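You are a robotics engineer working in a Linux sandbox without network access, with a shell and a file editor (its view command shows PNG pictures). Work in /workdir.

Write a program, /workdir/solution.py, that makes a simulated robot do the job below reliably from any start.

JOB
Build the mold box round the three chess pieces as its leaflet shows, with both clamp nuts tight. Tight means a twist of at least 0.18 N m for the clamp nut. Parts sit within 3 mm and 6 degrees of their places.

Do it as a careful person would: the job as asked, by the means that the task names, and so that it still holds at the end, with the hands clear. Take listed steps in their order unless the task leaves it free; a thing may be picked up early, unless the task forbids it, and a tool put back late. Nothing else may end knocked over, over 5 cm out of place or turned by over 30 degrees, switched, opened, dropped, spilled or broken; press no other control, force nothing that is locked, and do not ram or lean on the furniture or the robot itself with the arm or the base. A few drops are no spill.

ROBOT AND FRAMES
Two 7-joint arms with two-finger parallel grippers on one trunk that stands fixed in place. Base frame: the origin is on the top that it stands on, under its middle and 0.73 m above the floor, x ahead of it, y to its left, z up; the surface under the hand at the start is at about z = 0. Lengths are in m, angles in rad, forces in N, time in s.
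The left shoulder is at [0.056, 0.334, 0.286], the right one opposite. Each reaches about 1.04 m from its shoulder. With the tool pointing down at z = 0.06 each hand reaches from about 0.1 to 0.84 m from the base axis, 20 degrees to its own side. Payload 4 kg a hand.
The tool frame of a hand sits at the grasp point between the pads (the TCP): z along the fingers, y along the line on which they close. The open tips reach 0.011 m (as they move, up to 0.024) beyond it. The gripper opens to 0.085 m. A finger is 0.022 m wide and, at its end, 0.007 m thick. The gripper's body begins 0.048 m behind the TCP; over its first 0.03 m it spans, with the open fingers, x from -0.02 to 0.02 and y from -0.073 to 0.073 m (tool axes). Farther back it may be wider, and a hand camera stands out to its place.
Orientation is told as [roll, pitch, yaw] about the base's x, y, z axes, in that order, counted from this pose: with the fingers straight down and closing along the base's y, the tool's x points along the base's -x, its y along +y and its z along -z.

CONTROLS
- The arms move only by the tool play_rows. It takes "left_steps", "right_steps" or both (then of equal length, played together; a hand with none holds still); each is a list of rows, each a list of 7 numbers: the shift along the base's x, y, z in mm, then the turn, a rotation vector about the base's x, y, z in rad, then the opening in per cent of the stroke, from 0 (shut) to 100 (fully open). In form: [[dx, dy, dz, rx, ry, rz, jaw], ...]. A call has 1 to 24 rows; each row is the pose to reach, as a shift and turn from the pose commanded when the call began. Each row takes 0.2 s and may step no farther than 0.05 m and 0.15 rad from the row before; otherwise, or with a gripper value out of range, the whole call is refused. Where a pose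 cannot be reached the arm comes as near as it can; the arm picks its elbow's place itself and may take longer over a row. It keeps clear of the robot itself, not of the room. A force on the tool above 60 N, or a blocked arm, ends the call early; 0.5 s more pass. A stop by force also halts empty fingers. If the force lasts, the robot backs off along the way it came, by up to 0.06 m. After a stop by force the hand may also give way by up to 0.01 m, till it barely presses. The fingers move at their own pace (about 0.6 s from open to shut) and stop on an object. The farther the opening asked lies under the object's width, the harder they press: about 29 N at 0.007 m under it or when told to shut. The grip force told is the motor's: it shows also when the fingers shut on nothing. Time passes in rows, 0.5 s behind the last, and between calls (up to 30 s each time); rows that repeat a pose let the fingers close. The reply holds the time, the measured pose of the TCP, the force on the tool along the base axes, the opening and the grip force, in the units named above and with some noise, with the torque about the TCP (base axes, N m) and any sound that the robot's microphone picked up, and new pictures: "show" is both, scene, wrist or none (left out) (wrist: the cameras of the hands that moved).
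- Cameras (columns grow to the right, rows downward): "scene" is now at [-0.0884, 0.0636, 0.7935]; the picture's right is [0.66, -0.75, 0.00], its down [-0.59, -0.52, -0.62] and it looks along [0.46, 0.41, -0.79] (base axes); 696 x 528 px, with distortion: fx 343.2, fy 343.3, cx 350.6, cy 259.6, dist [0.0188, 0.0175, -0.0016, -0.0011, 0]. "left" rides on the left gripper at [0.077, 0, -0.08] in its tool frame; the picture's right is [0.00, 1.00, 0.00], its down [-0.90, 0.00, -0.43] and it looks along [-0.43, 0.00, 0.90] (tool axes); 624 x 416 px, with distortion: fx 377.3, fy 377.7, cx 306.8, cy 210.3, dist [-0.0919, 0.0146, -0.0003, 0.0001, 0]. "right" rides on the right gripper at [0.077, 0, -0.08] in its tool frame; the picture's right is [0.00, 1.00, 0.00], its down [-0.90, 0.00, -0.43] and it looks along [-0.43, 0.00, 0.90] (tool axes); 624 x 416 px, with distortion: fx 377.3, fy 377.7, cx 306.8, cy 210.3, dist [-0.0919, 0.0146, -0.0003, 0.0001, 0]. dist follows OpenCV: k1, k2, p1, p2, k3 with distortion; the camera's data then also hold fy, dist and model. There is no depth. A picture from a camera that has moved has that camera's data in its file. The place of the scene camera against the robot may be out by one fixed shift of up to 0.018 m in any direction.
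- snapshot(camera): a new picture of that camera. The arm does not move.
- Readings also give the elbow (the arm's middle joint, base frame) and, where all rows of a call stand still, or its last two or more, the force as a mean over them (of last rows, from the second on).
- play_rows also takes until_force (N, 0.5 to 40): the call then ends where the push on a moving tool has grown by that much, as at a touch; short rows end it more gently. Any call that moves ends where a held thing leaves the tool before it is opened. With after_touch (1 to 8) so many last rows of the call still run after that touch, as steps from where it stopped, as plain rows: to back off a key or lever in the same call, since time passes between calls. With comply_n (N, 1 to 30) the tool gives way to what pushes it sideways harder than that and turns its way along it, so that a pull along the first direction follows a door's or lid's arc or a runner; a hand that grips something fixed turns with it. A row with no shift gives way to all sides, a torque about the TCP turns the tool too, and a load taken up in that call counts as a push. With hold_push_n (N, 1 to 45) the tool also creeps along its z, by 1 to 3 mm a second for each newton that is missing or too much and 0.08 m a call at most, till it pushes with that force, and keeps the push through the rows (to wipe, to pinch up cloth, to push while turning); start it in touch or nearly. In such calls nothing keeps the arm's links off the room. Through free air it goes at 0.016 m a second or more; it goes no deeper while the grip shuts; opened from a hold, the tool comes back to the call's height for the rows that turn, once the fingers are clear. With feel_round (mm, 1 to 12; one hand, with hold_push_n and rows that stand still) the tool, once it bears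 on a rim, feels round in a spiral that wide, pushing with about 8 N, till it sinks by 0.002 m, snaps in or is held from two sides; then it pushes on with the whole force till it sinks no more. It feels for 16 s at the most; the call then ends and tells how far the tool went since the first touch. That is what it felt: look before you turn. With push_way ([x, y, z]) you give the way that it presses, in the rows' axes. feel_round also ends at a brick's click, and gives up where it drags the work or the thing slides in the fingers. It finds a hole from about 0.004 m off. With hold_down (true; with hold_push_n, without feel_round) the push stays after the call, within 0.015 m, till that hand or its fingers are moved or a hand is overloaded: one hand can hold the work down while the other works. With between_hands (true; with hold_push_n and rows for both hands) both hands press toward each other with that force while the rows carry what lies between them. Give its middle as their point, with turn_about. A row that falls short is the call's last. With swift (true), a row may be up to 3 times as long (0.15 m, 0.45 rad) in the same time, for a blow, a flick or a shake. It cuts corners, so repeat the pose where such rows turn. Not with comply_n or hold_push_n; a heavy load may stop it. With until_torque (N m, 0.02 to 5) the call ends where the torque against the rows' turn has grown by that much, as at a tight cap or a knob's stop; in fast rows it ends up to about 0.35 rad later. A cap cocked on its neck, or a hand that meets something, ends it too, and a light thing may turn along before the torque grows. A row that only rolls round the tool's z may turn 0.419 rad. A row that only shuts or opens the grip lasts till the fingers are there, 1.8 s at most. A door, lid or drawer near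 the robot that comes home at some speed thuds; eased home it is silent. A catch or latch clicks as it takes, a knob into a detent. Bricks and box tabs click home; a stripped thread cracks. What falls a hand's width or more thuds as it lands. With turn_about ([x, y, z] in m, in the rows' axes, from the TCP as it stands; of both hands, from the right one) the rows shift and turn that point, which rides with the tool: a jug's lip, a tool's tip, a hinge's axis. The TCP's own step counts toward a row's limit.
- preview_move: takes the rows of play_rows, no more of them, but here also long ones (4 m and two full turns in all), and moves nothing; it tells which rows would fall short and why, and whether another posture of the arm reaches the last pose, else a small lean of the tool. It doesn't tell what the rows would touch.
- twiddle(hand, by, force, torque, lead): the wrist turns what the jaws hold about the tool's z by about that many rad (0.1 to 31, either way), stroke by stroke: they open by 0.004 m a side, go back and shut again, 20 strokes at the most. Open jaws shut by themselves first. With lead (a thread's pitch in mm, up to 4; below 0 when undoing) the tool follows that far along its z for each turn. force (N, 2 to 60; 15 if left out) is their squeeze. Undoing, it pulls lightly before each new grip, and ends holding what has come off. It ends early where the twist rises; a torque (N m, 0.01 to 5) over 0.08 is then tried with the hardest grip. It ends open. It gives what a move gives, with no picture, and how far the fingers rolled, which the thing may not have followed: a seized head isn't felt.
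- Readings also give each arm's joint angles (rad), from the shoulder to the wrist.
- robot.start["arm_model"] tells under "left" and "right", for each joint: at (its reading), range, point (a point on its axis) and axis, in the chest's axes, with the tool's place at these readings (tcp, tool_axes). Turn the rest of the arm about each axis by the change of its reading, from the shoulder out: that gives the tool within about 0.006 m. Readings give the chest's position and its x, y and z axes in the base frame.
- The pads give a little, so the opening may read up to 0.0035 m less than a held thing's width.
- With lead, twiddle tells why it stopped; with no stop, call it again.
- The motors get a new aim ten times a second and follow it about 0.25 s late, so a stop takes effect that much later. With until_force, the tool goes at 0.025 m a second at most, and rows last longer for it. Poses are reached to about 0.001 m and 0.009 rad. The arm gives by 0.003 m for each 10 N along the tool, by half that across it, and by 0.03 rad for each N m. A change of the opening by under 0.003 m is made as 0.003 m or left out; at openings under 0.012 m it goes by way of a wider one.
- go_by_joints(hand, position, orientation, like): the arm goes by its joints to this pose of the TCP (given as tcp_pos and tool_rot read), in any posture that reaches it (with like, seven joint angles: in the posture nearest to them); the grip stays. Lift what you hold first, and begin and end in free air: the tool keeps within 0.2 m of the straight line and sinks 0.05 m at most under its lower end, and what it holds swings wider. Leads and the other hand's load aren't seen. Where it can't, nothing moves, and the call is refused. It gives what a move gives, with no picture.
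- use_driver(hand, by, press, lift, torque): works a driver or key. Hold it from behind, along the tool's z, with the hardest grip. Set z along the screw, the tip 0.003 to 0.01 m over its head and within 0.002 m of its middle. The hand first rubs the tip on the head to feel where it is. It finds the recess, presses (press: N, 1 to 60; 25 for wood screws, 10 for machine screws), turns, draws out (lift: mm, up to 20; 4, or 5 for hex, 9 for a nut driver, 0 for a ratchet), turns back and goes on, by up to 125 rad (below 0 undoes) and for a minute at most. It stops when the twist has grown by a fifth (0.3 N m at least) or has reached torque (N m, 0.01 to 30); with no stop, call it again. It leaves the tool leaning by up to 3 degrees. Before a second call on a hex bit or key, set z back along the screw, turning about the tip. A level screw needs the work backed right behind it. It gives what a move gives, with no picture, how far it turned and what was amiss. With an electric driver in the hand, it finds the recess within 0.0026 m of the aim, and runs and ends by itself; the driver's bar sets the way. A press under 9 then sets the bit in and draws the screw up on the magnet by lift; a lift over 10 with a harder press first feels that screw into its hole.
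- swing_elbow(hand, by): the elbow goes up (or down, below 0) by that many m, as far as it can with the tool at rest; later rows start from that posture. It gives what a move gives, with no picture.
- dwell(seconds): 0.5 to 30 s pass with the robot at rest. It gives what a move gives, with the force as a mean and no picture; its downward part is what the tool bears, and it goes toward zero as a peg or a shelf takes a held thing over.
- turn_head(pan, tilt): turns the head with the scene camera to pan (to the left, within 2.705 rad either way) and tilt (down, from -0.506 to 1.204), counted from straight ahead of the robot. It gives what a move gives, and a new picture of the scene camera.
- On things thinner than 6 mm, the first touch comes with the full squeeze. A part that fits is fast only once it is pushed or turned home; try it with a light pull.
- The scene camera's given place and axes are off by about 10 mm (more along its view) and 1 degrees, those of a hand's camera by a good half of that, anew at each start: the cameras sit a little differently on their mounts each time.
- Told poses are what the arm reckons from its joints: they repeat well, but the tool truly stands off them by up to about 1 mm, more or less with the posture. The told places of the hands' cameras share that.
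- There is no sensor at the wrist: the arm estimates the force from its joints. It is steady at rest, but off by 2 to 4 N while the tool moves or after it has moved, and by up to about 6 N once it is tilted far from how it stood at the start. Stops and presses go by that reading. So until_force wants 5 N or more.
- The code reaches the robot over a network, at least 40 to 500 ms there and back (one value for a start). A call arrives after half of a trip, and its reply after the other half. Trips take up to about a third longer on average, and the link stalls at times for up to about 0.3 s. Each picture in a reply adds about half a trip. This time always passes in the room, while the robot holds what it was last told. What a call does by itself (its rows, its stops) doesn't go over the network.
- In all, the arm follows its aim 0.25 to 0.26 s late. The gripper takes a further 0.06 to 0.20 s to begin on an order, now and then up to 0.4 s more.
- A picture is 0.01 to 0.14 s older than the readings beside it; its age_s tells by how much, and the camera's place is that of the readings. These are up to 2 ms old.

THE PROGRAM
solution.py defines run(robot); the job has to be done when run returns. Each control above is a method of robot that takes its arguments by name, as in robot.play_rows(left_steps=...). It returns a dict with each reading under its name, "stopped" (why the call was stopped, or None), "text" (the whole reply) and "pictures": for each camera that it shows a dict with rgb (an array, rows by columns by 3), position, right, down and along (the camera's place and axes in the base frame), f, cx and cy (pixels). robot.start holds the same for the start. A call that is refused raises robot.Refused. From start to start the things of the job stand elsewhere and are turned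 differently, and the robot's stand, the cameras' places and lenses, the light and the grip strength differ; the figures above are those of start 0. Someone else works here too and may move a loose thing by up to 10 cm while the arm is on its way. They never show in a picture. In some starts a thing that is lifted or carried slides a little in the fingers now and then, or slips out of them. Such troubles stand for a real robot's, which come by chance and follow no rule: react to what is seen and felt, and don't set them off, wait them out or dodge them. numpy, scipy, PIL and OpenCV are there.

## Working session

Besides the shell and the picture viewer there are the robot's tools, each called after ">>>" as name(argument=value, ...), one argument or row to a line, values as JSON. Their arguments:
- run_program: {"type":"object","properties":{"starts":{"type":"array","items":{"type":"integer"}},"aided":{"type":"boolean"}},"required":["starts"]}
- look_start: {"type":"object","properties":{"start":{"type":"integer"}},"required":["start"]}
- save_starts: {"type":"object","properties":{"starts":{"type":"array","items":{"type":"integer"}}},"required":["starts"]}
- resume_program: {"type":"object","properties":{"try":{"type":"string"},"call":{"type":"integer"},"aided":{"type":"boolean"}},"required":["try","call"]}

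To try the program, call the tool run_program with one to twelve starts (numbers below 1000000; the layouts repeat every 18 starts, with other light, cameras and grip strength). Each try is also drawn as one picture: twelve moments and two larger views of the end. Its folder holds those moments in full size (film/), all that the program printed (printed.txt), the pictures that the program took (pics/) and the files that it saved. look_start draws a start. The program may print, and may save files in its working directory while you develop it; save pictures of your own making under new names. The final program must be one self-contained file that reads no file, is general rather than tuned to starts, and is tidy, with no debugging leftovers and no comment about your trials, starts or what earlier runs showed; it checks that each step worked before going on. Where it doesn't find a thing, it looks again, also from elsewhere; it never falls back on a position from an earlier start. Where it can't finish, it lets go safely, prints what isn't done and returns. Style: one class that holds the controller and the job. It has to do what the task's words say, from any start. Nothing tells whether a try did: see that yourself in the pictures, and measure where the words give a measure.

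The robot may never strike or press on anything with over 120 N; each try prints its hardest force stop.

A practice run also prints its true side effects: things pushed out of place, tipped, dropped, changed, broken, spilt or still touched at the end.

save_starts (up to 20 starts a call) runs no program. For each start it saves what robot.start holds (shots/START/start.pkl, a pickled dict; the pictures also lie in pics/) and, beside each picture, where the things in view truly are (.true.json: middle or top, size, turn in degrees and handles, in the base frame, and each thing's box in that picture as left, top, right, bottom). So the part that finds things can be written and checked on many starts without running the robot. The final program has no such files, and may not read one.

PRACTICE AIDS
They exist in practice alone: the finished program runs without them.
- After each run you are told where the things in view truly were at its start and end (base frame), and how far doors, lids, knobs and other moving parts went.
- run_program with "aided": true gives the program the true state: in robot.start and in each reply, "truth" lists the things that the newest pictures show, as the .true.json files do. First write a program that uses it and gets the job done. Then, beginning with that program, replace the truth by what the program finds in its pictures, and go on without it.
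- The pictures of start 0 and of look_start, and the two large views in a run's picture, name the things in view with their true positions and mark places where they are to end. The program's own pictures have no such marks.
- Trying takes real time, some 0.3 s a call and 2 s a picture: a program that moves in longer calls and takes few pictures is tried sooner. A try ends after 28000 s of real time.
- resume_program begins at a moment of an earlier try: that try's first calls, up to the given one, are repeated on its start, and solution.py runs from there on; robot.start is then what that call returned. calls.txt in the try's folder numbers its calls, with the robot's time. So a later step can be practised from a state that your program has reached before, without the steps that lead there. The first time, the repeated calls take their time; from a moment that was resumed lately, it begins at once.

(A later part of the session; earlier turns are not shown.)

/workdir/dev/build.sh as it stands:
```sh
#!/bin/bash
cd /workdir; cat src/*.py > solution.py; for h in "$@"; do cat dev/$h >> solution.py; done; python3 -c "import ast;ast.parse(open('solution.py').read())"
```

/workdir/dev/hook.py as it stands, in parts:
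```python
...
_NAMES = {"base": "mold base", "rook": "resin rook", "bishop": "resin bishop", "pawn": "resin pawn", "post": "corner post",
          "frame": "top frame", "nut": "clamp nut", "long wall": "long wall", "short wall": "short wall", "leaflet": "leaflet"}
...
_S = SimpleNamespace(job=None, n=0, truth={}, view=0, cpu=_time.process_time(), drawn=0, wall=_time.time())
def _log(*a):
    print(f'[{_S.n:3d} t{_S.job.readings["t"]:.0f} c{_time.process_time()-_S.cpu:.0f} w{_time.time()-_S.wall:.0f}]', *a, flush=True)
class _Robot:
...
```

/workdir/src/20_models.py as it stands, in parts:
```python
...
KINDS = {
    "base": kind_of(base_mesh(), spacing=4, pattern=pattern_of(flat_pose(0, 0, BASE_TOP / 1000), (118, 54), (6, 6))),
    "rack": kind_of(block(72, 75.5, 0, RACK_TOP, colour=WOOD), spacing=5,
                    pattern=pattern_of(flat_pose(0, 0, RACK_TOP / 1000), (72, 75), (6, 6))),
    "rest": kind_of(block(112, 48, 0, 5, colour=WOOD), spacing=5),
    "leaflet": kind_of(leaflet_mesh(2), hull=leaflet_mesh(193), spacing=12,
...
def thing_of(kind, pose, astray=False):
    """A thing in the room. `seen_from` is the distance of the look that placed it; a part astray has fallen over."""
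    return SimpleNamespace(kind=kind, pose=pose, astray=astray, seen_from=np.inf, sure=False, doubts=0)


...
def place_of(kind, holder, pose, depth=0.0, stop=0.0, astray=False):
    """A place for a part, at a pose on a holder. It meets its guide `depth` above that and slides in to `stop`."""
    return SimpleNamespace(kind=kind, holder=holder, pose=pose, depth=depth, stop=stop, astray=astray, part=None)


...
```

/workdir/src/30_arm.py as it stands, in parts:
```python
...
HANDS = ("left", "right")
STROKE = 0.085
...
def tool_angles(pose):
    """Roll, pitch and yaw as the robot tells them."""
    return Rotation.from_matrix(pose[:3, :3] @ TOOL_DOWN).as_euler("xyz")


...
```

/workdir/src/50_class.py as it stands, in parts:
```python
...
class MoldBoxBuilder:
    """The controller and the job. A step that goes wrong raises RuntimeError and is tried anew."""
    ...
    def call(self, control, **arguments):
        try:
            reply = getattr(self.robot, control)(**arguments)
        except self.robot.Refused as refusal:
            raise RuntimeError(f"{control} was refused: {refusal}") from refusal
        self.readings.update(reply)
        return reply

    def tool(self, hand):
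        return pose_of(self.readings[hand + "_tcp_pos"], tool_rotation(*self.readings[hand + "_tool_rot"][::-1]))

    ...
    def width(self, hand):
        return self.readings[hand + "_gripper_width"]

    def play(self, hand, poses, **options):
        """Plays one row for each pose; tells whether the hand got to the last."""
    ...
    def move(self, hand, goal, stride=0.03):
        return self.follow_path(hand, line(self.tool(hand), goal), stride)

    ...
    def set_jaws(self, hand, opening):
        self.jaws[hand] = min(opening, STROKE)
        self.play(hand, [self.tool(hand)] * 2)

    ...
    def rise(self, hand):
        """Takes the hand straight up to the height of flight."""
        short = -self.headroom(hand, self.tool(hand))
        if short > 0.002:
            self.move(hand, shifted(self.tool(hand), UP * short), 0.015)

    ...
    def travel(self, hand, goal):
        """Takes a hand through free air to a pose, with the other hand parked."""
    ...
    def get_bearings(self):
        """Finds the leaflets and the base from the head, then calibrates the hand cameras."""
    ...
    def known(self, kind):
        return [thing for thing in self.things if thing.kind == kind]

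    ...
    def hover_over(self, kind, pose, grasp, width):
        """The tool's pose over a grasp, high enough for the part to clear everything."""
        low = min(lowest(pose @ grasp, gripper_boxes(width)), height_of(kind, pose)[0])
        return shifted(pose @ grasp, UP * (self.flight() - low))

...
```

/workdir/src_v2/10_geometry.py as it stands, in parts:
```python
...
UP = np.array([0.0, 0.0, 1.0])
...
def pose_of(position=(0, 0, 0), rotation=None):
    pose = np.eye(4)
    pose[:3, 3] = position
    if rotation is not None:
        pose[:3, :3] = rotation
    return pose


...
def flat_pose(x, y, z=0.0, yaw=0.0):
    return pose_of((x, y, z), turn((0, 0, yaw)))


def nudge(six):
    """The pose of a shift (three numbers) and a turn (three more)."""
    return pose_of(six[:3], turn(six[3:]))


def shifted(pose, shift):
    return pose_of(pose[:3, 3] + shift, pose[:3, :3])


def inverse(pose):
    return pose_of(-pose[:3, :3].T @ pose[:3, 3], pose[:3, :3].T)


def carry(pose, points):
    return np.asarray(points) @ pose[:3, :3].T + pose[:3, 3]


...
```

```bash
cd /workdir; cut -c1-420 runs/022_start16/printed.txt | grep -v "^ *$" | sed 's/(. nut., .0.36[0-9], 0.3[56][0-9], 0.093., -3[67].0), //' | head -60
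```

```text
[  3 t1235 c0 w10] push 0 [0.3582, 0.5628, 0.1191] [-2.5, 1.3, 1.4] 0.026 40.2
[  4 t1236 c0 w13] push 1 [0.3582, 0.5628, 0.1191] [-3.3, 0.7, 6.0] 0.026 40.1
[  5 t1237 c0 w16] push 2 [0.3583, 0.5628, 0.1191] [-3.8, 0.3, 8.4] 0.026 40.1
[  6 t1238 c0 w20] push 3 [0.3583, 0.5628, 0.1191] [-4.7, -0.4, 12.8] 0.026 39.4
[  7 t1239 c0 w24] push 4 [0.3583, 0.5628, 0.1191] [-5.1, -0.9, 15.0] 0.026 40.0
[  8 t1240 c0 w27] push 5 [0.3585, 0.563, 0.1185] [-5.3, -1.3, 17.8] 0.026 39.9
[  9 t1241 c0 w32] push 6 [0.3586, 0.5631, 0.1175] [-4.3, -3.4, 17.1] 0.026 39.9
[ 10 t1242 c0 w36] push 7 [0.3591, 0.563, 0.1156] [-4.5, -2.4, 17.8] 0.026 40.3
[ 11 t1243 c0 w40] push 8 [0.359, 0.5631, 0.1143] [-4.4, -1.0, 17.9] 0.026 39.5
[ 12 t1244 c0 w43] push 9 [0.3595, 0.5634, 0.1116] [-3.6, -1.2, 15.6] 0.026 39.8
[ 13 t1245 c0 w47] push 10 [0.3596, 0.5634, 0.1114] [-3.6, -0.5, 17.0] 0.026 39.5
[ 14 t1246 c0 w52] push 11 [0.3601, 0.5636, 0.1097] [-3.9, -1.2, 17.7] 0.026 39.9
[ 15 t1247 c0 w56] push 12 [0.3601, 0.5636, 0.1096] [-4.8, -1.7, 20.6] 0.026 40.1
[ 16 t1248 c0 w62] push 13 [0.3601, 0.5636, 0.1096] [-5.3, -1.9, 23.0] 0.026 39.5
[ 17 t1248 c0 w64] pushed yaw -164.1 [0.3601, 0.5636, 0.1096] w 0.026 [('base', [0.36, 0.461, 0.049], -89.0), (' nut', [0.357, 0.563, 0.094], -52.0)]
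[ 20 t1251 c0 w137]    tw 12.5 0.838 2
[ 20 t1251 c0 w137]    stopped twiddle the twist at the wrist rose to the torque asked for [0.3583, 0.5623, 0.1095] [-0.1, 1.5, -0.4] 0.0379
[ 21 t1267 c0 w138] contact 0.05 yaw 133.2 [0.3583, 0.5623, 0.1095] w 0.0379 [('base', [0.36, 0.461, 0.049], -89.0), (' nut', [0.357, 0.563, 0.094], -116.0)]
[ 27 t1272 c0 w148] high yaw 133.1 [0.3582, 0.5622, 0.116] w 0.0364 [('base', [0.36, 0.461, 0.049], -89.0), (' nut', [0.357, 0.563, 0.094], -139.0)]
[ 33 t1278 c0 w160] high yaw 133.5 [0.3577, 0.5623, 0.115] w 0.0364 [('base', [0.36, 0.461, 0.049], -89.0), (' nut', [0.357, 0.563, 0.094], -162.0)]
[ 39 t1283 c0 w178] normal yaw 132.9 [0.3588, 0.5625, 0.1094] w 0.0364 [('base', [0.36, 0.461, 0.049], -89.0), (' nut', [0.362, 0.359, 0.093], -35.0), (' nut', [0.357, 0.563, 0.093], 175.0)]
[ 45 t1289 c0 w193] normal yaw 133.4 [0.3581, 0.5625, 0.1096] w 0.036 [('base', [0.359, 0.461, 0.049], -89.0), (' nut', [0.357, 0.563, 0.093], 151.0)]
[ 51 t1296 c0 w228] deep yaw 133.2 [0.3584, 0.5627, 0.1087] w 0.0364 [('base', [0.359, 0.461, 0.049], -89.0), (' nut', [0.357, 0.563, 0.093], 129.0)]
[ 57 t1302 c0 w259] deep yaw 133.3 [0.358, 0.564, 0.1088] w 0.0364 [('base', [0.359, 0.461, 0.049], -89.0), (' nut', [0.357, 0.563, 0.093], 107.0)]
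```

```bash
cd /workdir; cat > dev/nutF.py <<'EOF'

def run(robot):
    global _AID
    _AID = True
    J = _S.job = MoldBoxBuilder(_Robot(robot))
    seen = {}
    note = J.robot.note
    def note2(reply):
        note(reply)
        for t in reply.get("truth") or []: seen[(t["name"], tuple(np.round(t["centre"], 2)))] = t
    J.robot.note = note2
    def cal(): J.mounts = {h: np.eye(4) for h in HANDS}
    J.calibrate = cal
    for h in HANDS:
        J.set_jaws(h, 0); _log("EMPTY", h, J.readings[h + "_grip_force"]); J.set_jaws(h, STROKE)
    J.get_bearings()
    back = {v: k for k, v in _NAMES.items()}
    for t in seen.values():
        k = back.get(t["name"])
        if k and k not in ("base", "leaflet"):
            J.things.append(thing_of(k, flat_pose(*t["centre"][:2], t["foot_top_z"][0], np.radians(t["yaw"]))))
    for name, lift in (("nut", 0.006), ("post", 0.004)):
        try:
            parts = J.known(name)
            plan = J.plan(parts, [place_of(name, J.table, p.pose) for p in parts])
            h, part = plan.hand, plan.part
            J.jaws[h] = plan.width + 0.016
            J.travel(h, J.hover_over(KINDS[name], part.pose, plan.grasp, plan.width))
            goal = shifted(part.pose @ plan.grasp, UP * lift)
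            J.move(h, shifted(goal, UP * 0.006), 0.01)
            zero = []
            for k in range(4):
                J.call("play_rows", **{h + "_steps": [[0, 0, -1.5, 0, 0, 0, 100 * J.jaws[h] / STROKE]] * 2}); zero.append(J.readings[h + "_ft_force"][2])
            J.set_jaws(h, 0)
            z0, out = J.tool(h)[2, 3], []
            for k in range(16):
                J.call("play_rows", **{h + "_steps": [[0, 0, -1.5, 0, 0, 0, 0]] * 2})
                out.append((round(1000 * (z0 - J.tool(h)[2, 3]), 1), J.readings[h + "_ft_force"][2]))
                if out[-1][1] > 42 or out[-1][0] > 7: break
            _log("SLIP", name, h, "grip", J.readings[h + "_grip_force"], "w", J.width(h), "zero", np.round(np.mean(zero), 1), "slide", np.round(np.mean([f for d, f in out if 0.8 < d < 8] or [0]), 1), out)
            J.set_jaws(h, plan.width + 0.016); J.call("play_rows", **{h + "_steps": [[0, 0, 20, 0, 0, 0, 100 * J.jaws[h] / STROKE]] * 2}); J.rise(h)
        except Exception as e:
            _log("TROUBLE", repr(e))
    print(" " * 2500 + "end")
EOF
dev/build.sh hook.py nutF.py; python3 -c "import solution"
```

```text
(no output)
```

>>> run_program(
  starts=[0,1,2,3,5,6,7,16],
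  aided=true,
)

```text
start 0: the program ran to its end; ended at 115 s after 57 calls; force stops 0; side effects: none; picture: runs/023_start0/film.png
truly, at the start (base frame, m): mold base middle [0.365, 0.438, 0.049], turned -92.0 degrees; resin rook middle [0.317, 0.217, 0.025], turned -173.0 degrees; resin bishop middle [0.204, 0.129, 0.028], turned -50.0 degrees; resin pawn middle [0.454, 0.291, 0.022], turned -94.0 degrees; corner post middle [0.211, 0.559, 0.035], turned 72.0 degrees; corner post middle [0.118, 0.194, 0.035], turned -22.0 degrees; corner post middle [0.568, 0.151, 0.035], turned -161.0 degrees; corner post middle [0.343, 0.267, 0.035], turned 174.0 degrees; long wall middle [0.375, 0.725, 0.035], turned 0.0 degrees; long wall middle [0.375, 0.645, 0.035], turned 0.0 degrees; short wall middle [0.375, 0.685, 0.035], turned 0.0 degrees; short wall middle [0.375, 0.605, 0.035], turned 0.0 degrees; top frame middle [0.224, 0.354, 0.016], turned -85.0 degrees; clamp nut middle [0.348, 0.78, 0.007], turned 126.0 degrees; clamp nut middle [0.137, 0.569, 0.007], turned 85.0 degrees; small thumb nut middle [0.321, -0.202, 0.084], turned -90.0 degrees
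truly, at the end (base frame, m): mold base middle [0.365, 0.438, 0.049], turned -92.0 degrees; resin rook middle [0.317, 0.217, 0.025], turned -173.0 degrees; resin bishop middle [0.204, 0.129, 0.028], turned -50.0 degrees; resin pawn middle [0.454, 0.291, 0.022], turned -94.0 degrees; corner post middle [0.211, 0.56, 0.035], turned 72.0 degrees; corner post middle [0.118, 0.194, 0.035], turned -22.0 degrees; corner post middle [0.568, 0.151, 0.035], turned -161.0 degrees; corner post middle [0.343, 0.267, 0.035], turned 174.0 degrees; long wall middle [0.375, 0.725, 0.035], turned 0.0 degrees; long wall middle [0.375, 0.645, 0.035], turned 0.0 degrees; short wall middle [0.375, 0.685, 0.035], turned 0.0 degrees; short wall middle [0.375, 0.605, 0.035], turned 0.0 degrees; top frame middle [0.224, 0.354, 0.016], turned -85.0 degrees; clamp nut middle [0.348, 0.78, 0.007], turned 127.0 degrees; clamp nut middle [0.137, 0.569, 0.007], turned 85.0 degrees; leaflet middle [0.596, 0.421, 0.133], turned -88.0 degrees
                                                                                                                                                                                                                                                                                                                                                                                                                                                                                                                                                                                                                                                                                                                                                                                                                                                                                                                                                                                                                                                                                                                                                                                                                                                                                                                                                                                                                           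                                                                                                                                                                                                                                                                                                                                                                                                                                                                                                                                                                                                                                                                                                                                                                                                                                                                                                                                                                                                                                                                                                                                                                     end

start 1: the program ran to its end; ended at 125 s after 64 calls; force stops 0; side effects: none; picture: runs/023_start1/film.png
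truly, at the start (base frame, m): mold base middle [0.37, 0.43, 0.049], turned -90.0 degrees; resin rook middle [0.275, 0.191, 0.025], turned -145.0 degrees; resin bishop middle [0.268, 0.287, 0.028], turned 178.0 degrees; resin pawn middle [0.582, 0.168, 0.022], turned 27.0 degrees; corner post middle [0.101, 0.225, 0.035], turned 89.0 degrees; corner post middle [0.22, 0.238, 0.035], turned -94.0 degrees; corner post middle [0.411, 0.182, 0.035], turned 76.0 degrees; corner post middle [0.454, 0.501, 0.035], turned -99.0 degrees; long wall middle [0.375, 0.725, 0.035], turned 0.0 degrees; long wall middle [0.375, 0.645, 0.035], turned 0.0 degrees; short wall middle [0.375, 0.685, 0.035], turned 0.0 degrees; short wall middle [0.375, 0.605, 0.035], turned 0.0 degrees; top frame middle [0.232, 0.446, 0.016], turned -90.0 degrees; clamp nut middle [0.144, 0.358, 0.007], turned -180.0 degrees; small thumb nut middle [0.321, -0.202, 0.084], turned -90.0 degrees; cracked grey wheel middle [0.26, -0.08, 0.005], turned -90.0 degrees
truly, at the end (base frame, m): mold base middle [0.37, 0.43, 0.049], turned -90.0 degrees; resin rook middle [0.275, 0.191, 0.025], turned -145.0 degrees; resin bishop middle [0.268, 0.287, 0.028], turned 178.0 degrees; resin pawn middle [0.582, 0.168, 0.022], turned 27.0 degrees; corner post middle [0.101, 0.225, 0.035], turned 89.0 degrees; corner post middle [0.221, 0.242, 0.035], turned -94.0 degrees; corner post middle [0.411, 0.182, 0.035], turned 76.0 degrees; corner post middle [0.454, 0.501, 0.035], turned -99.0 degrees; long wall middle [0.375, 0.725, 0.035], turned 0.0 degrees; long wall middle [0.375, 0.645, 0.035], turned 0.0 degrees; short wall middle [0.375, 0.685, 0.035], turned 0.0 degrees; short wall middle [0.375, 0.605, 0.035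], turned 0.0 degrees; top frame middle [0.232, 0.446, 0.016], turned -90.0 degrees; clamp nut middle [0.144, 0.36, 0.007], turned -180.0 degrees; cracked grey wheel middle [0.26, -0.08, 0.005], turned -90.0 degrees; leaflet middle [0.588, 0.455, 0.133], turned -90.0 degrees
truly, parts that move: brown flat box left front ear turns from 90 (shut) to 0 (open) degrees: -0 at the start, -0 to -0 on the way, -0 at the end
                                                                                                                                                                                                                                                                                                                                                                                                                                                                                                                                                                                                                                                                                                                                                                                                                                                                                                                                                                                                                                                                                                                                                                                                                                                                                                                                                                                                                                                                                                                                                                                                                                                                                                                                                                                                                                                                                                                                                                                                                                                        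                                                                                                                                                                                                                                                                                                                                                                                                                                                                                                                                        end

start 2: the program ran to its end; ended at 130 s after 65 calls; force stops 0; side effects: none; picture: runs/023_start2/film.png
truly, at the start (base frame, m): mold base middle [0.386, 0.055, 0.049], turned -85.0 degrees; resin rook middle [0.113, -0.13, 0.025], turned -29.0 degrees; resin bishop middle [0.081, 0.051, 0.028], turned -127.0 degrees; resin pawn middle [0.208, -0.18, 0.022], turned 164.0 degrees; corner post middle [0.414, -0.15, 0.035], turned -19.0 degrees; corner post middle [0.273, -0.048, 0.035], turned 110.0 degrees; corner post middle [0.139, 0.163, 0.035], turned 119.0 degrees; corner post middle [0.592, -0.175, 0.035], turned -37.0 degrees; long wall middle [0.375, 0.425, 0.035], turned 0.0 degrees; long wall middle [0.375, 0.345, 0.035], turned 0.0 degrees; short wall middle [0.375, 0.385, 0.035], turned 0.0 degrees; short wall middle [0.375, 0.305, 0.035], turned 0.0 degrees; top frame middle [0.23, 0.13, 0.016], turned -90.0 degrees; clamp nut middle [0.212, 0.29, 0.007], turned -160.0 degrees; clamp nut middle [0.361, 0.221, 0.007], turned -129.0 degrees; leaflet middle [0.577, 0.104, 0.133], turned -86.0 degrees
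truly, at the end (base frame, m): mold base middle [0.386, 0.055, 0.049], turned -85.0 degrees; resin rook middle [0.113, -0.13, 0.025], turned -29.0 degrees; resin bishop middle [0.081, 0.051, 0.028], turned -127.0 degrees; resin pawn middle [0.208, -0.18, 0.022], turned 164.0 degrees; corner post middle [0.414, -0.15, 0.035], turned -19.0 degrees; corner post middle [0.273, -0.048, 0.035], turned 110.0 degrees; corner post middle [0.14, 0.166, 0.035], turned 119.0 degrees; long wall middle [0.375, 0.425, 0.035], turned 0.0 degrees; long wall middle [0.375, 0.345, 0.035], turned 0.0 degrees; short wall middle [0.375, 0.385, 0.035], turned 0.0 degrees; short wall middle [0.375, 0.305, 0.035], turned 0.0 degrees; top frame middle [0.23, 0.13, 0.016], turned -90.0 degrees; clamp nut middle [0.361, 0.221, 0.007], turned -129.0 degrees; leaflet middle [0.577, 0.104, 0.133], turned -86.0 degrees
                                                                                                                                                                                                                                                                                                                                                                                                                                                                                                                                                                                                                                                                                                                                                                                                                                                                                                                                                                                                                                                                                                                                                                                                                                                                                                                                                                                                                                                                                                                                                       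                                                                                                                                                                                                                                                                                                                                                                                                                                                                                                                                                                                                                                                                                                                                                                                                                                                                                                                                                                                                                                         end

start 3: the program ran to its end; ended at 96 s after 55 calls; force stops 0; side effects: none; picture: runs/023_start3/film.png
truly, at the start (base frame, m): mold base middle [0.32, 0.48, 0.049], turned -90.0 degrees; resin rook middle [0.391, 0.312, 0.025], turned -74.0 degrees; resin bishop middle [0.304, 0.273, 0.028], turned 173.0 degrees; resin pawn middle [0.413, 0.442, 0.022], turned 102.0 degrees; corner post middle [0.149, 0.317, 0.035], turned 170.0 degrees; corner post middle [0.216, 0.278, 0.035], turned -18.0 degrees; corner post middle [0.379, 0.2, 0.035], turned 121.0 degrees; corner post middle [0.209, 0.21, 0.035], turned -155.0 degrees; long wall middle [0.325, 0.775, 0.035], turned 0.0 degrees; long wall middle [0.325, 0.695, 0.035], turned 0.0 degrees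; short wall middle [0.325, 0.735, 0.035], turned 0.0 degrees; short wall middle [0.325, 0.655, 0.035], turned 0.0 degrees; top frame middle [0.18, 0.48, 0.016], turned -90.0 degrees; clamp nut middle [0.075, 0.684, 0.007], turned -97.0 degrees; clamp nut middle [0.126, 0.689, 0.007], turned -17.0 degrees; small thumb nut middle [0.271, -0.152, 0.084], turned -90.0 degrees
truly, at the end (base frame, m): mold base middle [0.32, 0.48, 0.049], turned -90.0 degrees; resin rook middle [0.391, 0.312, 0.025], turned -74.0 degrees; resin bishop middle [0.304, 0.273, 0.028], turned 173.0 degrees; resin pawn middle [0.413, 0.442, 0.022], turned 102.0 degrees; corner post middle [0.149, 0.317, 0.035], turned 170.0 degrees; corner post middle [0.216, 0.278, 0.035], turned -18.0 degrees; corner post middle [0.38, 0.199, 0.035], turned 121.0 degrees; corner post middle [0.209, 0.21, 0.035], turned -155.0 degrees; long wall middle [0.325, 0.775, 0.035], turned 0.0 degrees; long wall middle [0.325, 0.695, 0.035], turned 0.0 degrees; short wall middle [0.325, 0.735, 0.035], turned 0.0 degrees; short wall middle [0.325, 0.655, 0.035], turned 0.0 degrees; top frame middle [0.18, 0.48, 0.016], turned -90.0 degrees; clamp nut middle [0.075, 0.684, 0.007], turned -97.0 degrees; clamp nut middle [0.126, 0.689, 0.007], turned -17.0 degrees; cracked grey wheel middle [0.21, -0.03, 0.005], turned -90.0 degrees
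truly, parts that move: brown flat box left front ear turns from 90 (shut) to 0 (open) degrees: -0 at the start, -0 to -0 on the way, -0 at the end
                                                                                                                                                                                                                                                                                                                                                                                                                                                                                                                                                                                                                                                                                                                                                                                                                                                                                                                                                                                                                                                                                                                                                                                                                                                                                                                                                                                                                                                                                                                                                                                                                                                                                                                                                                                                                                                                                                                                                                                                                                                                                                                                                                                                                                                                                                                                            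                                                                                                                                                                                                                                                    end

start 5: the program ran to its end; ended at 117 s after 59 calls; force stops 0; side effects: none; picture: runs/023_start5/film.png
truly, at the start (base frame, m): mold base middle [0.373, 0.052, 0.049], turned -105.0 degrees; resin rook middle [0.437, -0.29, 0.025], turned 94.0 degrees; resin bishop middle [0.359, -0.188, 0.028], turned -122.0 degrees; resin pawn middle [0.232, -0.243, 0.022], turned -52.0 degrees; corner post middle [0.279, -0.209, 0.035], turned -24.0 degrees; corner post middle [0.259, -0.105, 0.035], turned 97.0 degrees; corner post middle [0.49, -0.201, 0.035], turned -134.0 degrees; corner post middle [0.251, -0.147, 0.035], turned 60.0 degrees; long wall middle [0.375, 0.325, 0.035], turned 0.0 degrees; long wall middle [0.375, 0.245, 0.035], turned 0.0 degrees; short wall middle [0.375, 0.285, 0.035], turned 0.0 degrees; short wall middle [0.375, 0.205, 0.035], turned 0.0 degrees; top frame middle [0.184, 0.054, 0.016], turned -97.0 degrees; clamp nut middle [0.213, 0.243, 0.007], turned 29.0 degrees; clamp nut middle [0.185, 0.326, 0.007], turned 1.0 degrees; leaflet middle [0.582, 0.063, 0.133], turned -94.0 degrees
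truly, at the end (base frame, m): mold base middle [0.373, 0.052, 0.049], turned -105.0 degrees; resin rook middle [0.437, -0.29, 0.025], turned 94.0 degrees; resin bishop middle [0.359, -0.188, 0.028], turned -122.0 degrees; resin pawn middle [0.232, -0.243, 0.022], turned -52.0 degrees; corner post middle [0.279, -0.209, 0.035], turned -24.0 degrees; corner post middle [0.259, -0.105, 0.035], turned 97.0 degrees; corner post middle [0.492, -0.201, 0.035], turned -134.0 degrees; corner post middle [0.251, -0.147, 0.035], turned 60.0 degrees; long wall middle [0.375, 0.325, 0.035], turned 0.0 degrees; long wall middle [0.375, 0.245, 0.035], turned 0.0 degrees; short wall middle [0.375, 0.285, 0.035], turned 0.0 degrees; short wall middle [0.375, 0.205, 0.035], turned 0.0 degrees; top frame middle [0.184, 0.054, 0.016], turned -97.0 degrees; clamp nut middle [0.213, 0.244, 0.007], turned 29.0 degrees; clamp nut middle [0.185, 0.326, 0.007], turned 1.0 degrees; leaflet middle [0.582, 0.063, 0.133], turned -94.0 degrees
                                                                                                                                                                                                                                                                                                                                                                                                                                                                                                                                                                                                                                                                                                                                                                                                                                                                                                                                                                                                                                                                                                                                                                                                                                                                                                                                                                                                                      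                                                                                                                                                                                                                                                                                                                                                                                                                                                                                                                                                                                                                                                                                                                                                                                                                                                                                                                                                                                                                                                                                                                                                                          end

start 6: the program ran to its end; ended at 120 s after 63 calls; force stops 0; side effects: none; picture: runs/023_start6/film.png
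truly, at the start (base frame, m): mold base middle [0.357, 0.089, 0.049], turned -89.0 degrees; resin rook middle [0.429, -0.234, 0.025], turned 100.0 degrees; resin bishop middle [0.356, -0.09, 0.028], turned 82.0 degrees; resin pawn middle [0.214, -0.032, 0.022], turned -136.0 degrees; corner post middle [0.272, -0.063, 0.035], turned 61.0 degrees; corner post middle [0.242, -0.129, 0.035], turned -116.0 degrees; corner post middle [0.449, 0.264, 0.035], turned -106.0 degrees; corner post middle [0.33, -0.148, 0.035], turned 115.0 degrees; long wall middle [0.375, 0.425, 0.035], turned 0.0 degrees; long wall middle [0.375, 0.345, 0.035], turned 0.0 degrees; short wall middle [0.375, 0.385, 0.035], turned 0.0 degrees; short wall middle [0.375, 0.305, 0.035], turned 0.0 degrees; top frame middle [0.225, 0.13, 0.016], turned -93.0 degrees; clamp nut middle [0.124, 0.238, 0.007], turned -155.0 degrees; leaflet middle [0.592, 0.098, 0.133], turned -87.0 degrees
truly, at the end (base frame, m): mold base middle [0.357, 0.089, 0.049], turned -89.0 degrees; resin rook middle [0.429, -0.234, 0.025], turned 100.0 degrees; resin bishop middle [0.356, -0.09, 0.028], turned 82.0 degrees; resin pawn middle [0.214, -0.032, 0.022], turned -136.0 degrees; corner post middle [0.273, -0.062, 0.035], turned 60.0 degrees; corner post middle [0.242, -0.129, 0.035], turned -116.0 degrees; corner post middle [0.449, 0.264, 0.035], turned -106.0 degrees; corner post middle [0.33, -0.148, 0.035], turned 115.0 degrees; long wall middle [0.375, 0.425, 0.035], turned 0.0 degrees; long wall middle [0.375, 0.345, 0.035], turned 0.0 degrees; short wall middle [0.375, 0.385, 0.035], turned 0.0 degrees; short wall middle [0.375, 0.305, 0.035], turned 0.0 degrees; top frame middle [0.225, 0.13, 0.016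], turned -93.0 degrees; clamp nut middle [0.124, 0.239, 0.007], turned -156.0 degrees; cracked grey wheel middle [0.26, -0.38, 0.005], turned -90.0 degrees; leaflet middle [0.592, 0.098, 0.133], turned -87.0 degrees
                                                                                                                                                                                                                                                                                                                                                                                                                                                                                                                                                                                                                                                                                                                                                                                                                                                                                                                                                                                                                                                                                                                                                                                                                                                                                                                                                                                                                                                                                                                                                                                                                                                                                                                                                                                                                                                                                                                                                                                                                                                                                                                                                                                                                                                                       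                                                                                                                                                                                                                                                                                                                         end

start 7: the program ran to its end; ended at 132 s after 67 calls; force stops 0; side effects: none; picture: runs/023_start7/film.png
truly, at the start (base frame, m): mold base middle [0.378, 0.015, 0.049], turned -100.0 degrees; resin rook middle [0.155, -0.151, 0.025], turned 108.0 degrees; resin bishop middle [0.418, -0.313, 0.028], turned 27.0 degrees; resin pawn middle [0.356, -0.145, 0.022], turned 154.0 degrees; corner post middle [0.305, -0.14, 0.035], turned -131.0 degrees; corner post middle [0.195, -0.235, 0.035], turned -8.0 degrees; corner post middle [0.218, -0.114, 0.035], turned 91.0 degrees; corner post middle [0.282, -0.24, 0.035], turned 35.0 degrees; long wall middle [0.375, 0.325, 0.035], turned 0.0 degrees; long wall middle [0.375, 0.245, 0.035], turned 0.0 degrees; short wall middle [0.375, 0.285, 0.035], turned 0.0 degrees; short wall middle [0.375, 0.205, 0.035], turned 0.0 degrees; top frame middle [0.23, 0.03, 0.016], turned -90.0 degrees; clamp nut middle [0.106, -0.015, 0.007], turned -118.0 degrees; clamp nut middle [0.235, 0.293, 0.007], turned 151.0 degrees; leaflet middle [0.593, 0.002, 0.133], turned -88.0 degrees
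truly, at the end (base frame, m): mold base middle [0.378, 0.015, 0.049], turned -100.0 degrees; resin rook middle [0.155, -0.151, 0.025], turned 108.0 degrees; resin bishop middle [0.418, -0.313, 0.028], turned 27.0 degrees; corner post middle [0.195, -0.235, 0.035], turned -8.0 degrees; corner post middle [0.218, -0.116, 0.035], turned 91.0 degrees; corner post middle [0.282, -0.24, 0.035], turned 35.0 degrees; long wall middle [0.375, 0.325, 0.035], turned 0.0 degrees; long wall middle [0.375, 0.245, 0.035], turned 0.0 degrees; short wall middle [0.375, 0.285, 0.035], turned 0.0 degrees; short wall middle [0.375, 0.205, 0.035], turned 0.0 degrees; top frame middle [0.23, 0.03, 0.016], turned -90.0 degrees; clamp nut middle [0.106, -0.015, 0.007], turned -118.0 degrees; clamp nut middle [0.236, 0.296, 0.007], turned 152.0 degrees; leaflet middle [0.593, 0.002, 0.133], turned -88.0 degrees; cracked grey wheel middle [0.26, -0.48, 0.005], turned -90.0 degrees; small thumb nut middle [0.278, -0.63, 0.084], turned -90.0 degrees
                                                                                                                                                                                                                                                                                                                                                                                                                                                                                                                                                                                                                                                                                                                                                                                                                                                                                                                                                                                                                                                                                                                                                                                                                                                                                                                                                                                                             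                                                                                                                                                                                                                                                                                                                                                                                                                                                                                                                                                                                                                                                                                                                                                                                                                                                                                                                                                                                                                                                                                                                                                                                   end

start 16: the program ran to its end; ended at 93 s after 53 calls; force stops 0; side effects: none; picture: runs/023_start16/film.png
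truly, at the start (base frame, m): mold base middle [0.361, 0.462, 0.049], turned -88.0 degrees; resin rook middle [0.314, 0.272, 0.025], turned 145.0 degrees; resin bishop middle [0.545, 0.209, 0.028], turned -83.0 degrees; resin pawn middle [0.453, 0.414, 0.022], turned -161.0 degrees; corner post middle [0.47, 0.2, 0.035], turned -69.0 degrees; corner post middle [0.165, 0.316, 0.035], turned -5.0 degrees; corner post middle [0.192, 0.194, 0.035], turned 87.0 degrees; corner post middle [0.451, 0.352, 0.035], turned 77.0 degrees; long wall middle [0.375, 0.775, 0.035], turned 0.0 degrees; long wall middle [0.375, 0.695, 0.035], turned 0.0 degrees; short wall middle [0.375, 0.735, 0.035], turned 0.0 degrees; short wall middle [0.375, 0.655, 0.035], turned 0.0 degrees; top frame middle [0.23, 0.48, 0.016], turned -90.0 degrees; clamp nut middle [0.501, 0.757, 0.007], turned -139.0 degrees; clamp nut middle [0.174, 0.719, 0.007], turned 12.0 degrees; small thumb nut middle [0.321, -0.152, 0.084], turned -90.0 degrees
truly, at the end (base frame, m): mold base middle [0.361, 0.462, 0.049], turned -88.0 degrees; resin rook middle [0.314, 0.272, 0.025], turned 145.0 degrees; resin bishop middle [0.545, 0.209, 0.028], turned -83.0 degrees; resin pawn middle [0.453, 0.414, 0.022], turned -161.0 degrees; corner post middle [0.472, 0.199, 0.035], turned -69.0 degrees; corner post middle [0.165, 0.316, 0.035], turned -5.0 degrees; corner post middle [0.192, 0.194, 0.035], turned 87.0 degrees; corner post middle [0.451, 0.352, 0.035], turned 77.0 degrees; long wall middle [0.375, 0.775, 0.035], turned 0.0 degrees; long wall middle [0.375, 0.695, 0.035], turned 0.0 degrees; short wall middle [0.375, 0.735, 0.035], turned 0.0 degrees; short wall middle [0.375, 0.655, 0.035], turned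 0.0 degrees; top frame middle [0.23, 0.48, 0.016], turned -90.0 degrees; clamp nut middle [0.501, 0.757, 0.007], turned -139.0 degrees; clamp nut middle [0.135, 0.745, 0.007], turned 46.0 degrees; leaflet middle [0.591, 0.494, 0.133], turned -90.0 degrees
                                                                                                                                                                                                                                                                                                                                                                                                                                                                                                                                                                                                                                                                                                                                                                                                                                                                                                                                                                                                                                                                                                                                                                                                                                                                                                                                                                                                                                                                                                                                                                                                                                                                                                                                                                                                                                                                                                                                                                                                                                                                                                                                                                                                                               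                                                                                                                                                                                                                                                                                                                                                                 end
```

```bash
cd /workdir; for d in runs/023*; do echo $d; grep -E "EMPTY|SLIP|TROUBLE" $d/printed.txt | cut -c20-330 | sed 's/np.float64//g; s/[()]//g'; done
```

```text
runs/023_start0
Y left 23.2
Y right 23.5
IP nut left grip 28.7 w 0.0256 zero 0.8 slide 18.0 [0.0, 3.3, 0.0, 6.8, 0.0, 8.6, 0.0, 12.2, 0.0, 13.9, 0.1, 17.2, 0.7, 17.6, 1.8, 18.2, 3.1, 18.3, 4.6, 18.2, 
SLIP post left grip 29.0 w 0.02 zero 2.1 slide 31.3 [0.0, 7.5, 0.0, 10.3, 0.0, 15.6, 0.0, 18.5, 0.0, 23.7, 0.1, 26.5, 0.1, 29.2, 0.1, 34.6, 0.2, 36.7, 6.5, 24.7, np.float
runs/023_start1
Y left 26.3
Y right 26.9
IP nut right grip 32.7 w 0.0252 zero 1.1 slide 0.0 [0.0, 3.7, 0.0, 6.7, 0.0, 7.9, 0.1, 10.6, 0.1, 11.9, 0.0, 14.3, -0.1, 15.5, -0.1, 18.1, 0.0, 19.5, 0.0, 22.2, np.float6
 SLIP post right grip 32.7 w 0.02 zero 1.2 slide 0.0 [0.0, 3.3, 0.0, 6.5, 0.0, 8.2, 0.0, 11.3, 0.2, 12.7, 0.3, 15.9, 0.3, 17.0, 0.4, 20.0, 0.4, 21.2, 0.4, 25.1, np.float6
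runs/023_start16
Y left 29.3
Y right 31.7
IP nut left grip 32.7 w 0.0 zero -0.6 slide -0.3 [1.0, -0.7, 2.4, -0.2, 4.5, 0.4, 5.2, -0.7, 7.6, -0.2]
LIP post left grip 39.6 w 0.0199 zero -0.2 slide 32.7 [0.0, 1.7, 0.0, 4.0, 0.0, 8.1, 0.0, 10.3, 0.0, 14.4, 0.0, 16.5, -0.1, 20.8, 0.0, 22.4, 0.0, 26.6, 0.0, 28.3, np.floa
runs/023_start2
Y left 23.7
Y right 24.1
LIP nut right grip 30.2 w 0.0259 zero 0.5 slide 14.6 [0.0, 2.8, 0.0, 6.1, 0.0, 7.5, 0.1, 10.3, 0.1, 11.1, 0.1, 14.3, 1.1, 14.7, 2.8, 15.0, 4.5, 14.6, 5.0, 14.7, np.float6
 SLIP post right grip 30.4 w 0.0199 zero -0.7 slide 27.4 [0.0, 2.4, 0.0, 6.2, 0.0, 8.2, 0.1, 11.9, 0.1, 13.7, 0.1, 16.7, 0.1, 18.6, 0.1, 22.3, 0.1, 24.3, -0.1, 27.7, np.f
runs/023_start3
Y left 22.3
Y right 22.7
IP nut left grip 27.4 w 0.0255 zero -0.8 slide 16.3 [0.0, 3.9, 0.0, 6.2, 0.1, 10.9, 0.2, 13.0, 1.0, 15.7, 2.0, 16.7, 3.8, 16.5, 5.6, 16.3, 6.4, 16.4, 8.1, 16.4]
LIP post left grip 27.9 w 0.02 zero -0.9 slide 30.7 [0.0, 1.9, 0.0, 7.1, 0.0, 9.7, 0.0, 14.9, 0.0, 16.6, 0.1, 22.6, 0.0, 24.6, 0.0, 26.9, 0.0, 32.1, 0.2, 34.1, 
runs/023_start5
Y left 24.8
Y right 24.0
IP nut right grip 29.7 w 0.0255 zero 2.1 slide 14.5 [0.0, 3.6, 0.0, 6.9, 0.0, 8.6, 0.0, 11.6, 0.0, 13.2, 0.6, 15.3, 1.7, 14.8, 3.1, 14.4, 4.4, 14.2, 5.8, 14.8, 
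SLIP post right grip 29.6 w 0.0201 zero 0.4 slide 28.5 [0.0, 4.7, 0.0, 6.6, 0.1, 8.7, -0.2, 12.6, -0.1, 14.6, -0.1, 18.8, -0.1, 20.4, 0.0, 24.4, 0.1, 26.2, 0.6, 28.8, np.
runs/023_start6
Y left 21.8
Y right 21.2
IP nut right grip 27.0 w 0.0255 zero 2.2 slide 21.7 [0.0, 4.3, 0.1, 7.8, 0.1, 9.8, 0.1, 11.6, 0.4, 14.6, 0.4, 16.1, 1.9, 17.2, 3.0, 18.0, 4.3, 17.6, 5.3, 17.1, 
 SLIP post right grip 27.1 w 0.0204 zero 1.6 slide 29.2 [0.0, 5.8, 0.0, 8.5, 0.1, 13.2, 0.0, 15.8, 0.0, 18.1, 0.0, 23.8, 0.0, 25.7, 0.2, 30.1, 2.3, 28.9, 4.0, 29.0, np.fl
runs/023_start7
Y left 32.2
Y right 31.5
IP nut right grip 42.1 w 0.0256 zero -0.8 slide 25.2 [0.0, 1.4, 0.0, 4.5, 0.2, 5.9, 0.2, 8.5, 0.2, 9.9, 0.2, 12.6, 0.2, 14.1, 0.2, 17.0, 0.2, 18.0, 0.3, 21.1, 
 SLIP post left grip 42.1 w 0.02 zero 0.4 slide 0.0 [0.0, 3.0, 0.0, 7.1, 0.0, 9.1, 0.0, 13.2, 0.1, 15.2, 0.2, 18.6, 0.2, 20.6, 0.2, 24.6, 0.2, 26.6, 0.2, 30.5, 
```

```bash
cd /workdir; for d in runs/023*; do echo $d; grep -E "SLIP" $d/printed.txt | sed 's/np.float64//g; s/(\([-0-9.]*\))/\1/g; s/.*SLIP//; s/, /:/g; s/):(/ /g'; done
```

```text
runs/023_start0
 nut left grip 28.7 w 0.0256 zero 0.8 slide 18.0 [(0.0:3.3 0.0:6.8 0.0:8.6 0.0:12.2 0.0:13.9 0.1:17.2 0.7:17.6 1.8:18.2 3.1:18.3 4.6:18.2 6.2:17.6 7.5:17.8)]
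 post left grip 29.0 w 0.02 zero 2.1 slide 31.3 [(0.0:7.5 0.0:10.3 0.0:15.6 0.0:18.5 0.0:23.7 0.1:26.5 0.1:29.2 0.1:34.6 0.2:36.7 6.5:24.7 6.5:28.0 6.5:31.0 6.6:35.9 7.6:36.8)]
runs/023_start1
 nut right grip 32.7 w 0.0252 zero 1.1 slide 0.0 [(0.0:3.7 0.0:6.7 0.0:7.9 0.1:10.6 0.1:11.9 0.0:14.3 -0.1:15.5 -0.1:18.1 0.0:19.5 0.0:22.2 -0.1:23.5 -0.1:26.3 -0.1:27.2 -0.1:30.0 0.2:30.7 0.3:33.4)]
 post right grip 32.7 w 0.02 zero 1.2 slide 0.0 [(0.0:3.3 0.0:6.5 0.0:8.2 0.0:11.3 0.2:12.7 0.3:15.9 0.3:17.0 0.4:20.0 0.4:21.2 0.4:25.1 0.4:25.6 0.3:29.0 0.4:30.1 0.4:33.4 0.4:35.9 0.4:37.6)]
runs/023_start16
 nut left grip 32.7 w 0.0 zero -0.6 slide -0.3 [(1.0:-0.7 2.4:-0.2 4.5:0.4 5.2:-0.7 7.6:-0.2)]
 post left grip 39.6 w 0.0199 zero -0.2 slide 32.7 [(0.0:1.7 0.0:4.0 0.0:8.1 0.0:10.3 0.0:14.4 0.0:16.5 -0.1:20.8 0.0:22.4 0.0:26.6 0.0:28.3 0.0:32.7 0.0:34.7 0.4:38.4 5.5:28.6 5.4:32.8 5.5:36.8)]
runs/023_start2
 nut right grip 30.2 w 0.0259 zero 0.5 slide 14.6 [(0.0:2.8 0.0:6.1 0.0:7.5 0.1:10.3 0.1:11.1 0.1:14.3 1.1:14.7 2.8:15.0 4.5:14.6 5.0:14.7 7.0:14.0 8.3:15.0)]
 post right grip 30.4 w 0.0199 zero -0.7 slide 27.4 [(0.0:2.4 0.0:6.2 0.0:8.2 0.1:11.9 0.1:13.7 0.1:16.7 0.1:18.6 0.1:22.3 0.1:24.3 -0.1:27.7 0.6:28.8 4.1:25.1 4.2:27.4 4.8:28.7 5.6:28.6 9.4:24.7)]
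runs/023_start3
 nut left grip 27.4 w 0.0255 zero -0.8 slide 16.3 [(0.0:3.9 0.0:6.2 0.1:10.9 0.2:13.0 1.0:15.7 2.0:16.7 3.8:16.5 5.6:16.3 6.4:16.4 8.1:16.4)]
 post left grip 27.9 w 0.02 zero -0.9 slide 30.7 [(0.0:1.9 0.0:7.1 0.0:9.7 0.0:14.9 0.0:16.6 0.1:22.6 0.0:24.6 0.0:26.9 0.0:32.1 0.2:34.1 2.5:33.3 4.4:31.7 7.9:27.0)]
runs/023_start5
 nut right grip 29.7 w 0.0255 zero 2.1 slide 14.5 [(0.0:3.6 0.0:6.9 0.0:8.6 0.0:11.6 0.0:13.2 0.6:15.3 1.7:14.8 3.1:14.4 4.4:14.2 5.8:14.8 7.4:14.4)]
 post right grip 29.6 w 0.0201 zero 0.4 slide 28.5 [(0.0:4.7 0.0:6.6 0.1:8.7 -0.2:12.6 -0.1:14.6 -0.1:18.8 -0.1:20.4 0.0:24.4 0.1:26.2 0.6:28.8 1.2:29.6 2.5:29.2 6.1:25.6 6.1:28.9 7.2:29.4)]
runs/023_start6
 nut right grip 27.0 w 0.0255 zero 2.2 slide 21.7 [(0.0:4.3 0.1:7.8 0.1:9.8 0.1:11.6 0.4:14.6 0.4:16.1 1.9:17.2 3.0:18.0 4.3:17.6 5.3:17.1 6.1:18.5 6.6:19.9 6.6:22.5 6.6:26.7 6.6:27.9 6.6:31.4)]
 post right grip 27.1 w 0.0204 zero 1.6 slide 29.2 [(0.0:5.8 0.0:8.5 0.1:13.2 0.0:15.8 0.0:18.1 0.0:23.8 0.0:25.7 0.2:30.1 2.3:28.9 4.0:29.0 5.5:27.8 6.5:29.1 6.9:31.4 11.3:24.6)]
runs/023_start7
 nut right grip 42.1 w 0.0256 zero -0.8 slide 25.2 [(0.0:1.4 0.0:4.5 0.2:5.9 0.2:8.5 0.2:9.9 0.2:12.6 0.2:14.1 0.2:17.0 0.2:18.0 0.3:21.1 0.3:22.6 0.4:25.4 1.6:25.0 3.4:25.4 4.2:25.2 6.3:25.2)]
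 post left grip 42.1 w 0.02 zero 0.4 slide 0.0 [(0.0:3.0 0.0:7.1 0.0:9.1 0.0:13.2 0.1:15.2 0.2:18.6 0.2:20.6 0.2:24.6 0.2:26.6 0.2:30.5 0.3:32.7 0.3:36.2 0.3:38.2 0.4:42.1)]
```

```bash
cd /workdir; cat > dev/nutG.py <<'EOF'

def run(robot):
    global _AID
    _AID = True
    J = _S.job = MoldBoxBuilder.__new__(MoldBoxBuilder)
    J.robot, J.readings, J.jaws, J.load = _Robot(robot), dict(robot.start), {"left": 0.038}, None
    h = "left"
    def rep(tag):
        r = J.call("snapshot", camera=h)
        _log(tag, "yaw", round(np.degrees(tool_angles(J.tool(h))[2]), 1), J.readings[h + "_tcp_pos"], "w", J.width(h),
             [(t["name"][-4:], t["centre"], t["yaw"]) for t in _S.truth if t["name"] in ("clamp nut", "mold base")])
    def roll(angle, step, **o):
        tool, n = J.tool(h), int(np.ceil(abs(angle) / step - 1e-6))
        return J.play(h, [tool @ flat_pose(0, 0, 0, angle * (k + 1) / n) for k in range(n)], **o)
    def rows(spec, **o):
        J.call("play_rows", left_steps=[[0, 0, 0, 0, 0, -a, 100 * w / STROKE] for a, w in spec], **o)
    J.call("twiddle", hand=h, by=12.5, force=20, torque=0.05, lead=1.0); rep("contact 0.05")
    J.jaws[h] = 0.036
    home = J.tool(h)
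    def back(a):
        J.set_jaws(h, 0.036); J.move(h, home @ flat_pose(0, 0, 0, -a))
    for k in range(3):
        back(0.2); J.set_jaws(h, 0); roll(0.4, 0.1); J.set_jaws(h, 0.036); rep("slow")
    for k in range(4):
        back(0.5); rows([(0.25, 0.036), (0.5, 0), (0.75, 0), (1.0, 0)]); J.set_jaws(h, 0.036); rep("impact 36")
    for k in range(4):
        back(0.6); J.set_jaws(h, 0.06); rows([(0.3, 0), (0.6, 0), (0.9, 0), (1.2, 0)]); J.set_jaws(h, 0.036); rep("impact 60")
    for tilt in (0.04, 0.08):
        back(0.2); J.set_jaws(h, 0)
        pivot = pose_of((0, 0, 0.019))
        cocked = J.tool(h) @ pivot @ nudge([0, 0, 0, tilt, 0, 0]) @ inverse(pivot)
        J.play(h, [cocked] * 2); rep(f"cocked {tilt} {J.readings[h + '_moment']} {J.readings[h + '_ft_force']}")
        axis = pose_of(carry(J.tool(h), (0, 0, 0.019)))
        J.play(h, [axis @ flat_pose(0, 0, 0, -a) @ inverse(axis) @ cocked for a in (0.1, 0.2, 0.3, 0.4)])
        J.set_jaws(h, 0.036); rep("rolled")
    for k in range(3):
        back(0.2); J.set_jaws(h, 0); rows([(0.4, 0)] * 2, swift=True); J.set_jaws(h, 0.036); rep("swift")
    print(" " * 2500 + "end")
EOF
dev/build.sh hook.py nutG.py; python3 -c "import solution"
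```

```text
(no output)
```

>>> resume_program(
  try="017_start16",
  call=429,
  aided=true,
)

```text
start 16: the program ran to its end; ended at 1384 s after 98 calls; force stops 0; side effects: none; picture: runs/024_start16/film.png
truly, at the start (base frame, m): mold base middle [0.361, 0.462, 0.049], turned -88.0 degrees; resin rook middle [0.314, 0.272, 0.025], turned 145.0 degrees; resin bishop middle [0.545, 0.209, 0.028], turned -83.0 degrees; resin pawn middle [0.453, 0.414, 0.022], turned -161.0 degrees; corner post middle [0.47, 0.2, 0.035], turned -69.0 degrees; corner post middle [0.165, 0.316, 0.035], turned -5.0 degrees; corner post middle [0.192, 0.194, 0.035], turned 87.0 degrees; corner post middle [0.451, 0.352, 0.035], turned 77.0 degrees; long wall middle [0.375, 0.775, 0.035], turned 0.0 degrees; long wall middle [0.375, 0.695, 0.035], turned 0.0 degrees; short wall middle [0.375, 0.735, 0.035], turned 0.0 degrees; short wall middle [0.375, 0.655, 0.035], turned 0.0 degrees; top frame middle [0.23, 0.48, 0.016], turned -90.0 degrees; clamp nut middle [0.501, 0.757, 0.007], turned -139.0 degrees; clamp nut middle [0.174, 0.719, 0.007], turned 12.0 degrees; small thumb nut middle [0.321, -0.152, 0.084], turned -90.0 degrees
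truly, at the end (base frame, m): mold base middle [0.359, 0.461, 0.049], turned -89.0 degrees; resin rook middle [0.359, 0.501, 0.036], turned -47.0 degrees; resin bishop middle [0.359, 0.459, 0.039], turned -37.0 degrees; resin pawn middle [0.36, 0.422, 0.033], turned -145.0 degrees; corner post middle [0.325, 0.393, 0.043], turned 1.0 degrees; corner post middle [0.322, 0.528, 0.043], turned -89.0 degrees; corner post middle [0.394, 0.53, 0.043], turned -179.0 degrees; long wall middle [0.323, 0.46, 0.047], turned -89.0 degrees; long wall middle [0.395, 0.462, 0.047], turned -89.0 degrees; short wall middle [0.358, 0.529, 0.047], turned 1.0 degrees; top frame middle [0.359, 0.461, 0.082], turned -89.0 degrees; clamp nut middle [0.361, 0.359, 0.093], turned -37.0 degrees; clamp nut middle [0.357, 0.563, 0.093], turned -58.0 degrees; leaflet middle [0.591, 0.494, 0.133], turned -90.0 degrees; white insert carton middle [0.005, -0.665, 0.01], turned 4.0 degrees; brown flat box left front ear middle [0.171, -0.638, 0.002], turned to -0.0 degrees (shut 90.0, open 0.0)
truly, parts that move: brown flat box left front ear turns from 90 (shut) to 0 (open) degrees: -0 at the start, -0 to -0 on the way, -0 at the end
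                                                                                                                                                                                                                                                                                                                                                                                                                                                                                                                                                                                                                                                                                                                                                                                                                                                                                                                                                                                                                                                                                                                                                                                                                                                                                                                                                                                                                                                                                                                                                                                                                                                                                                                                                                                                                                                                                                                                                                                                                                                                                                                                                                                                                                                                                                                                                                                                                                                                                                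                                                                                                end
```

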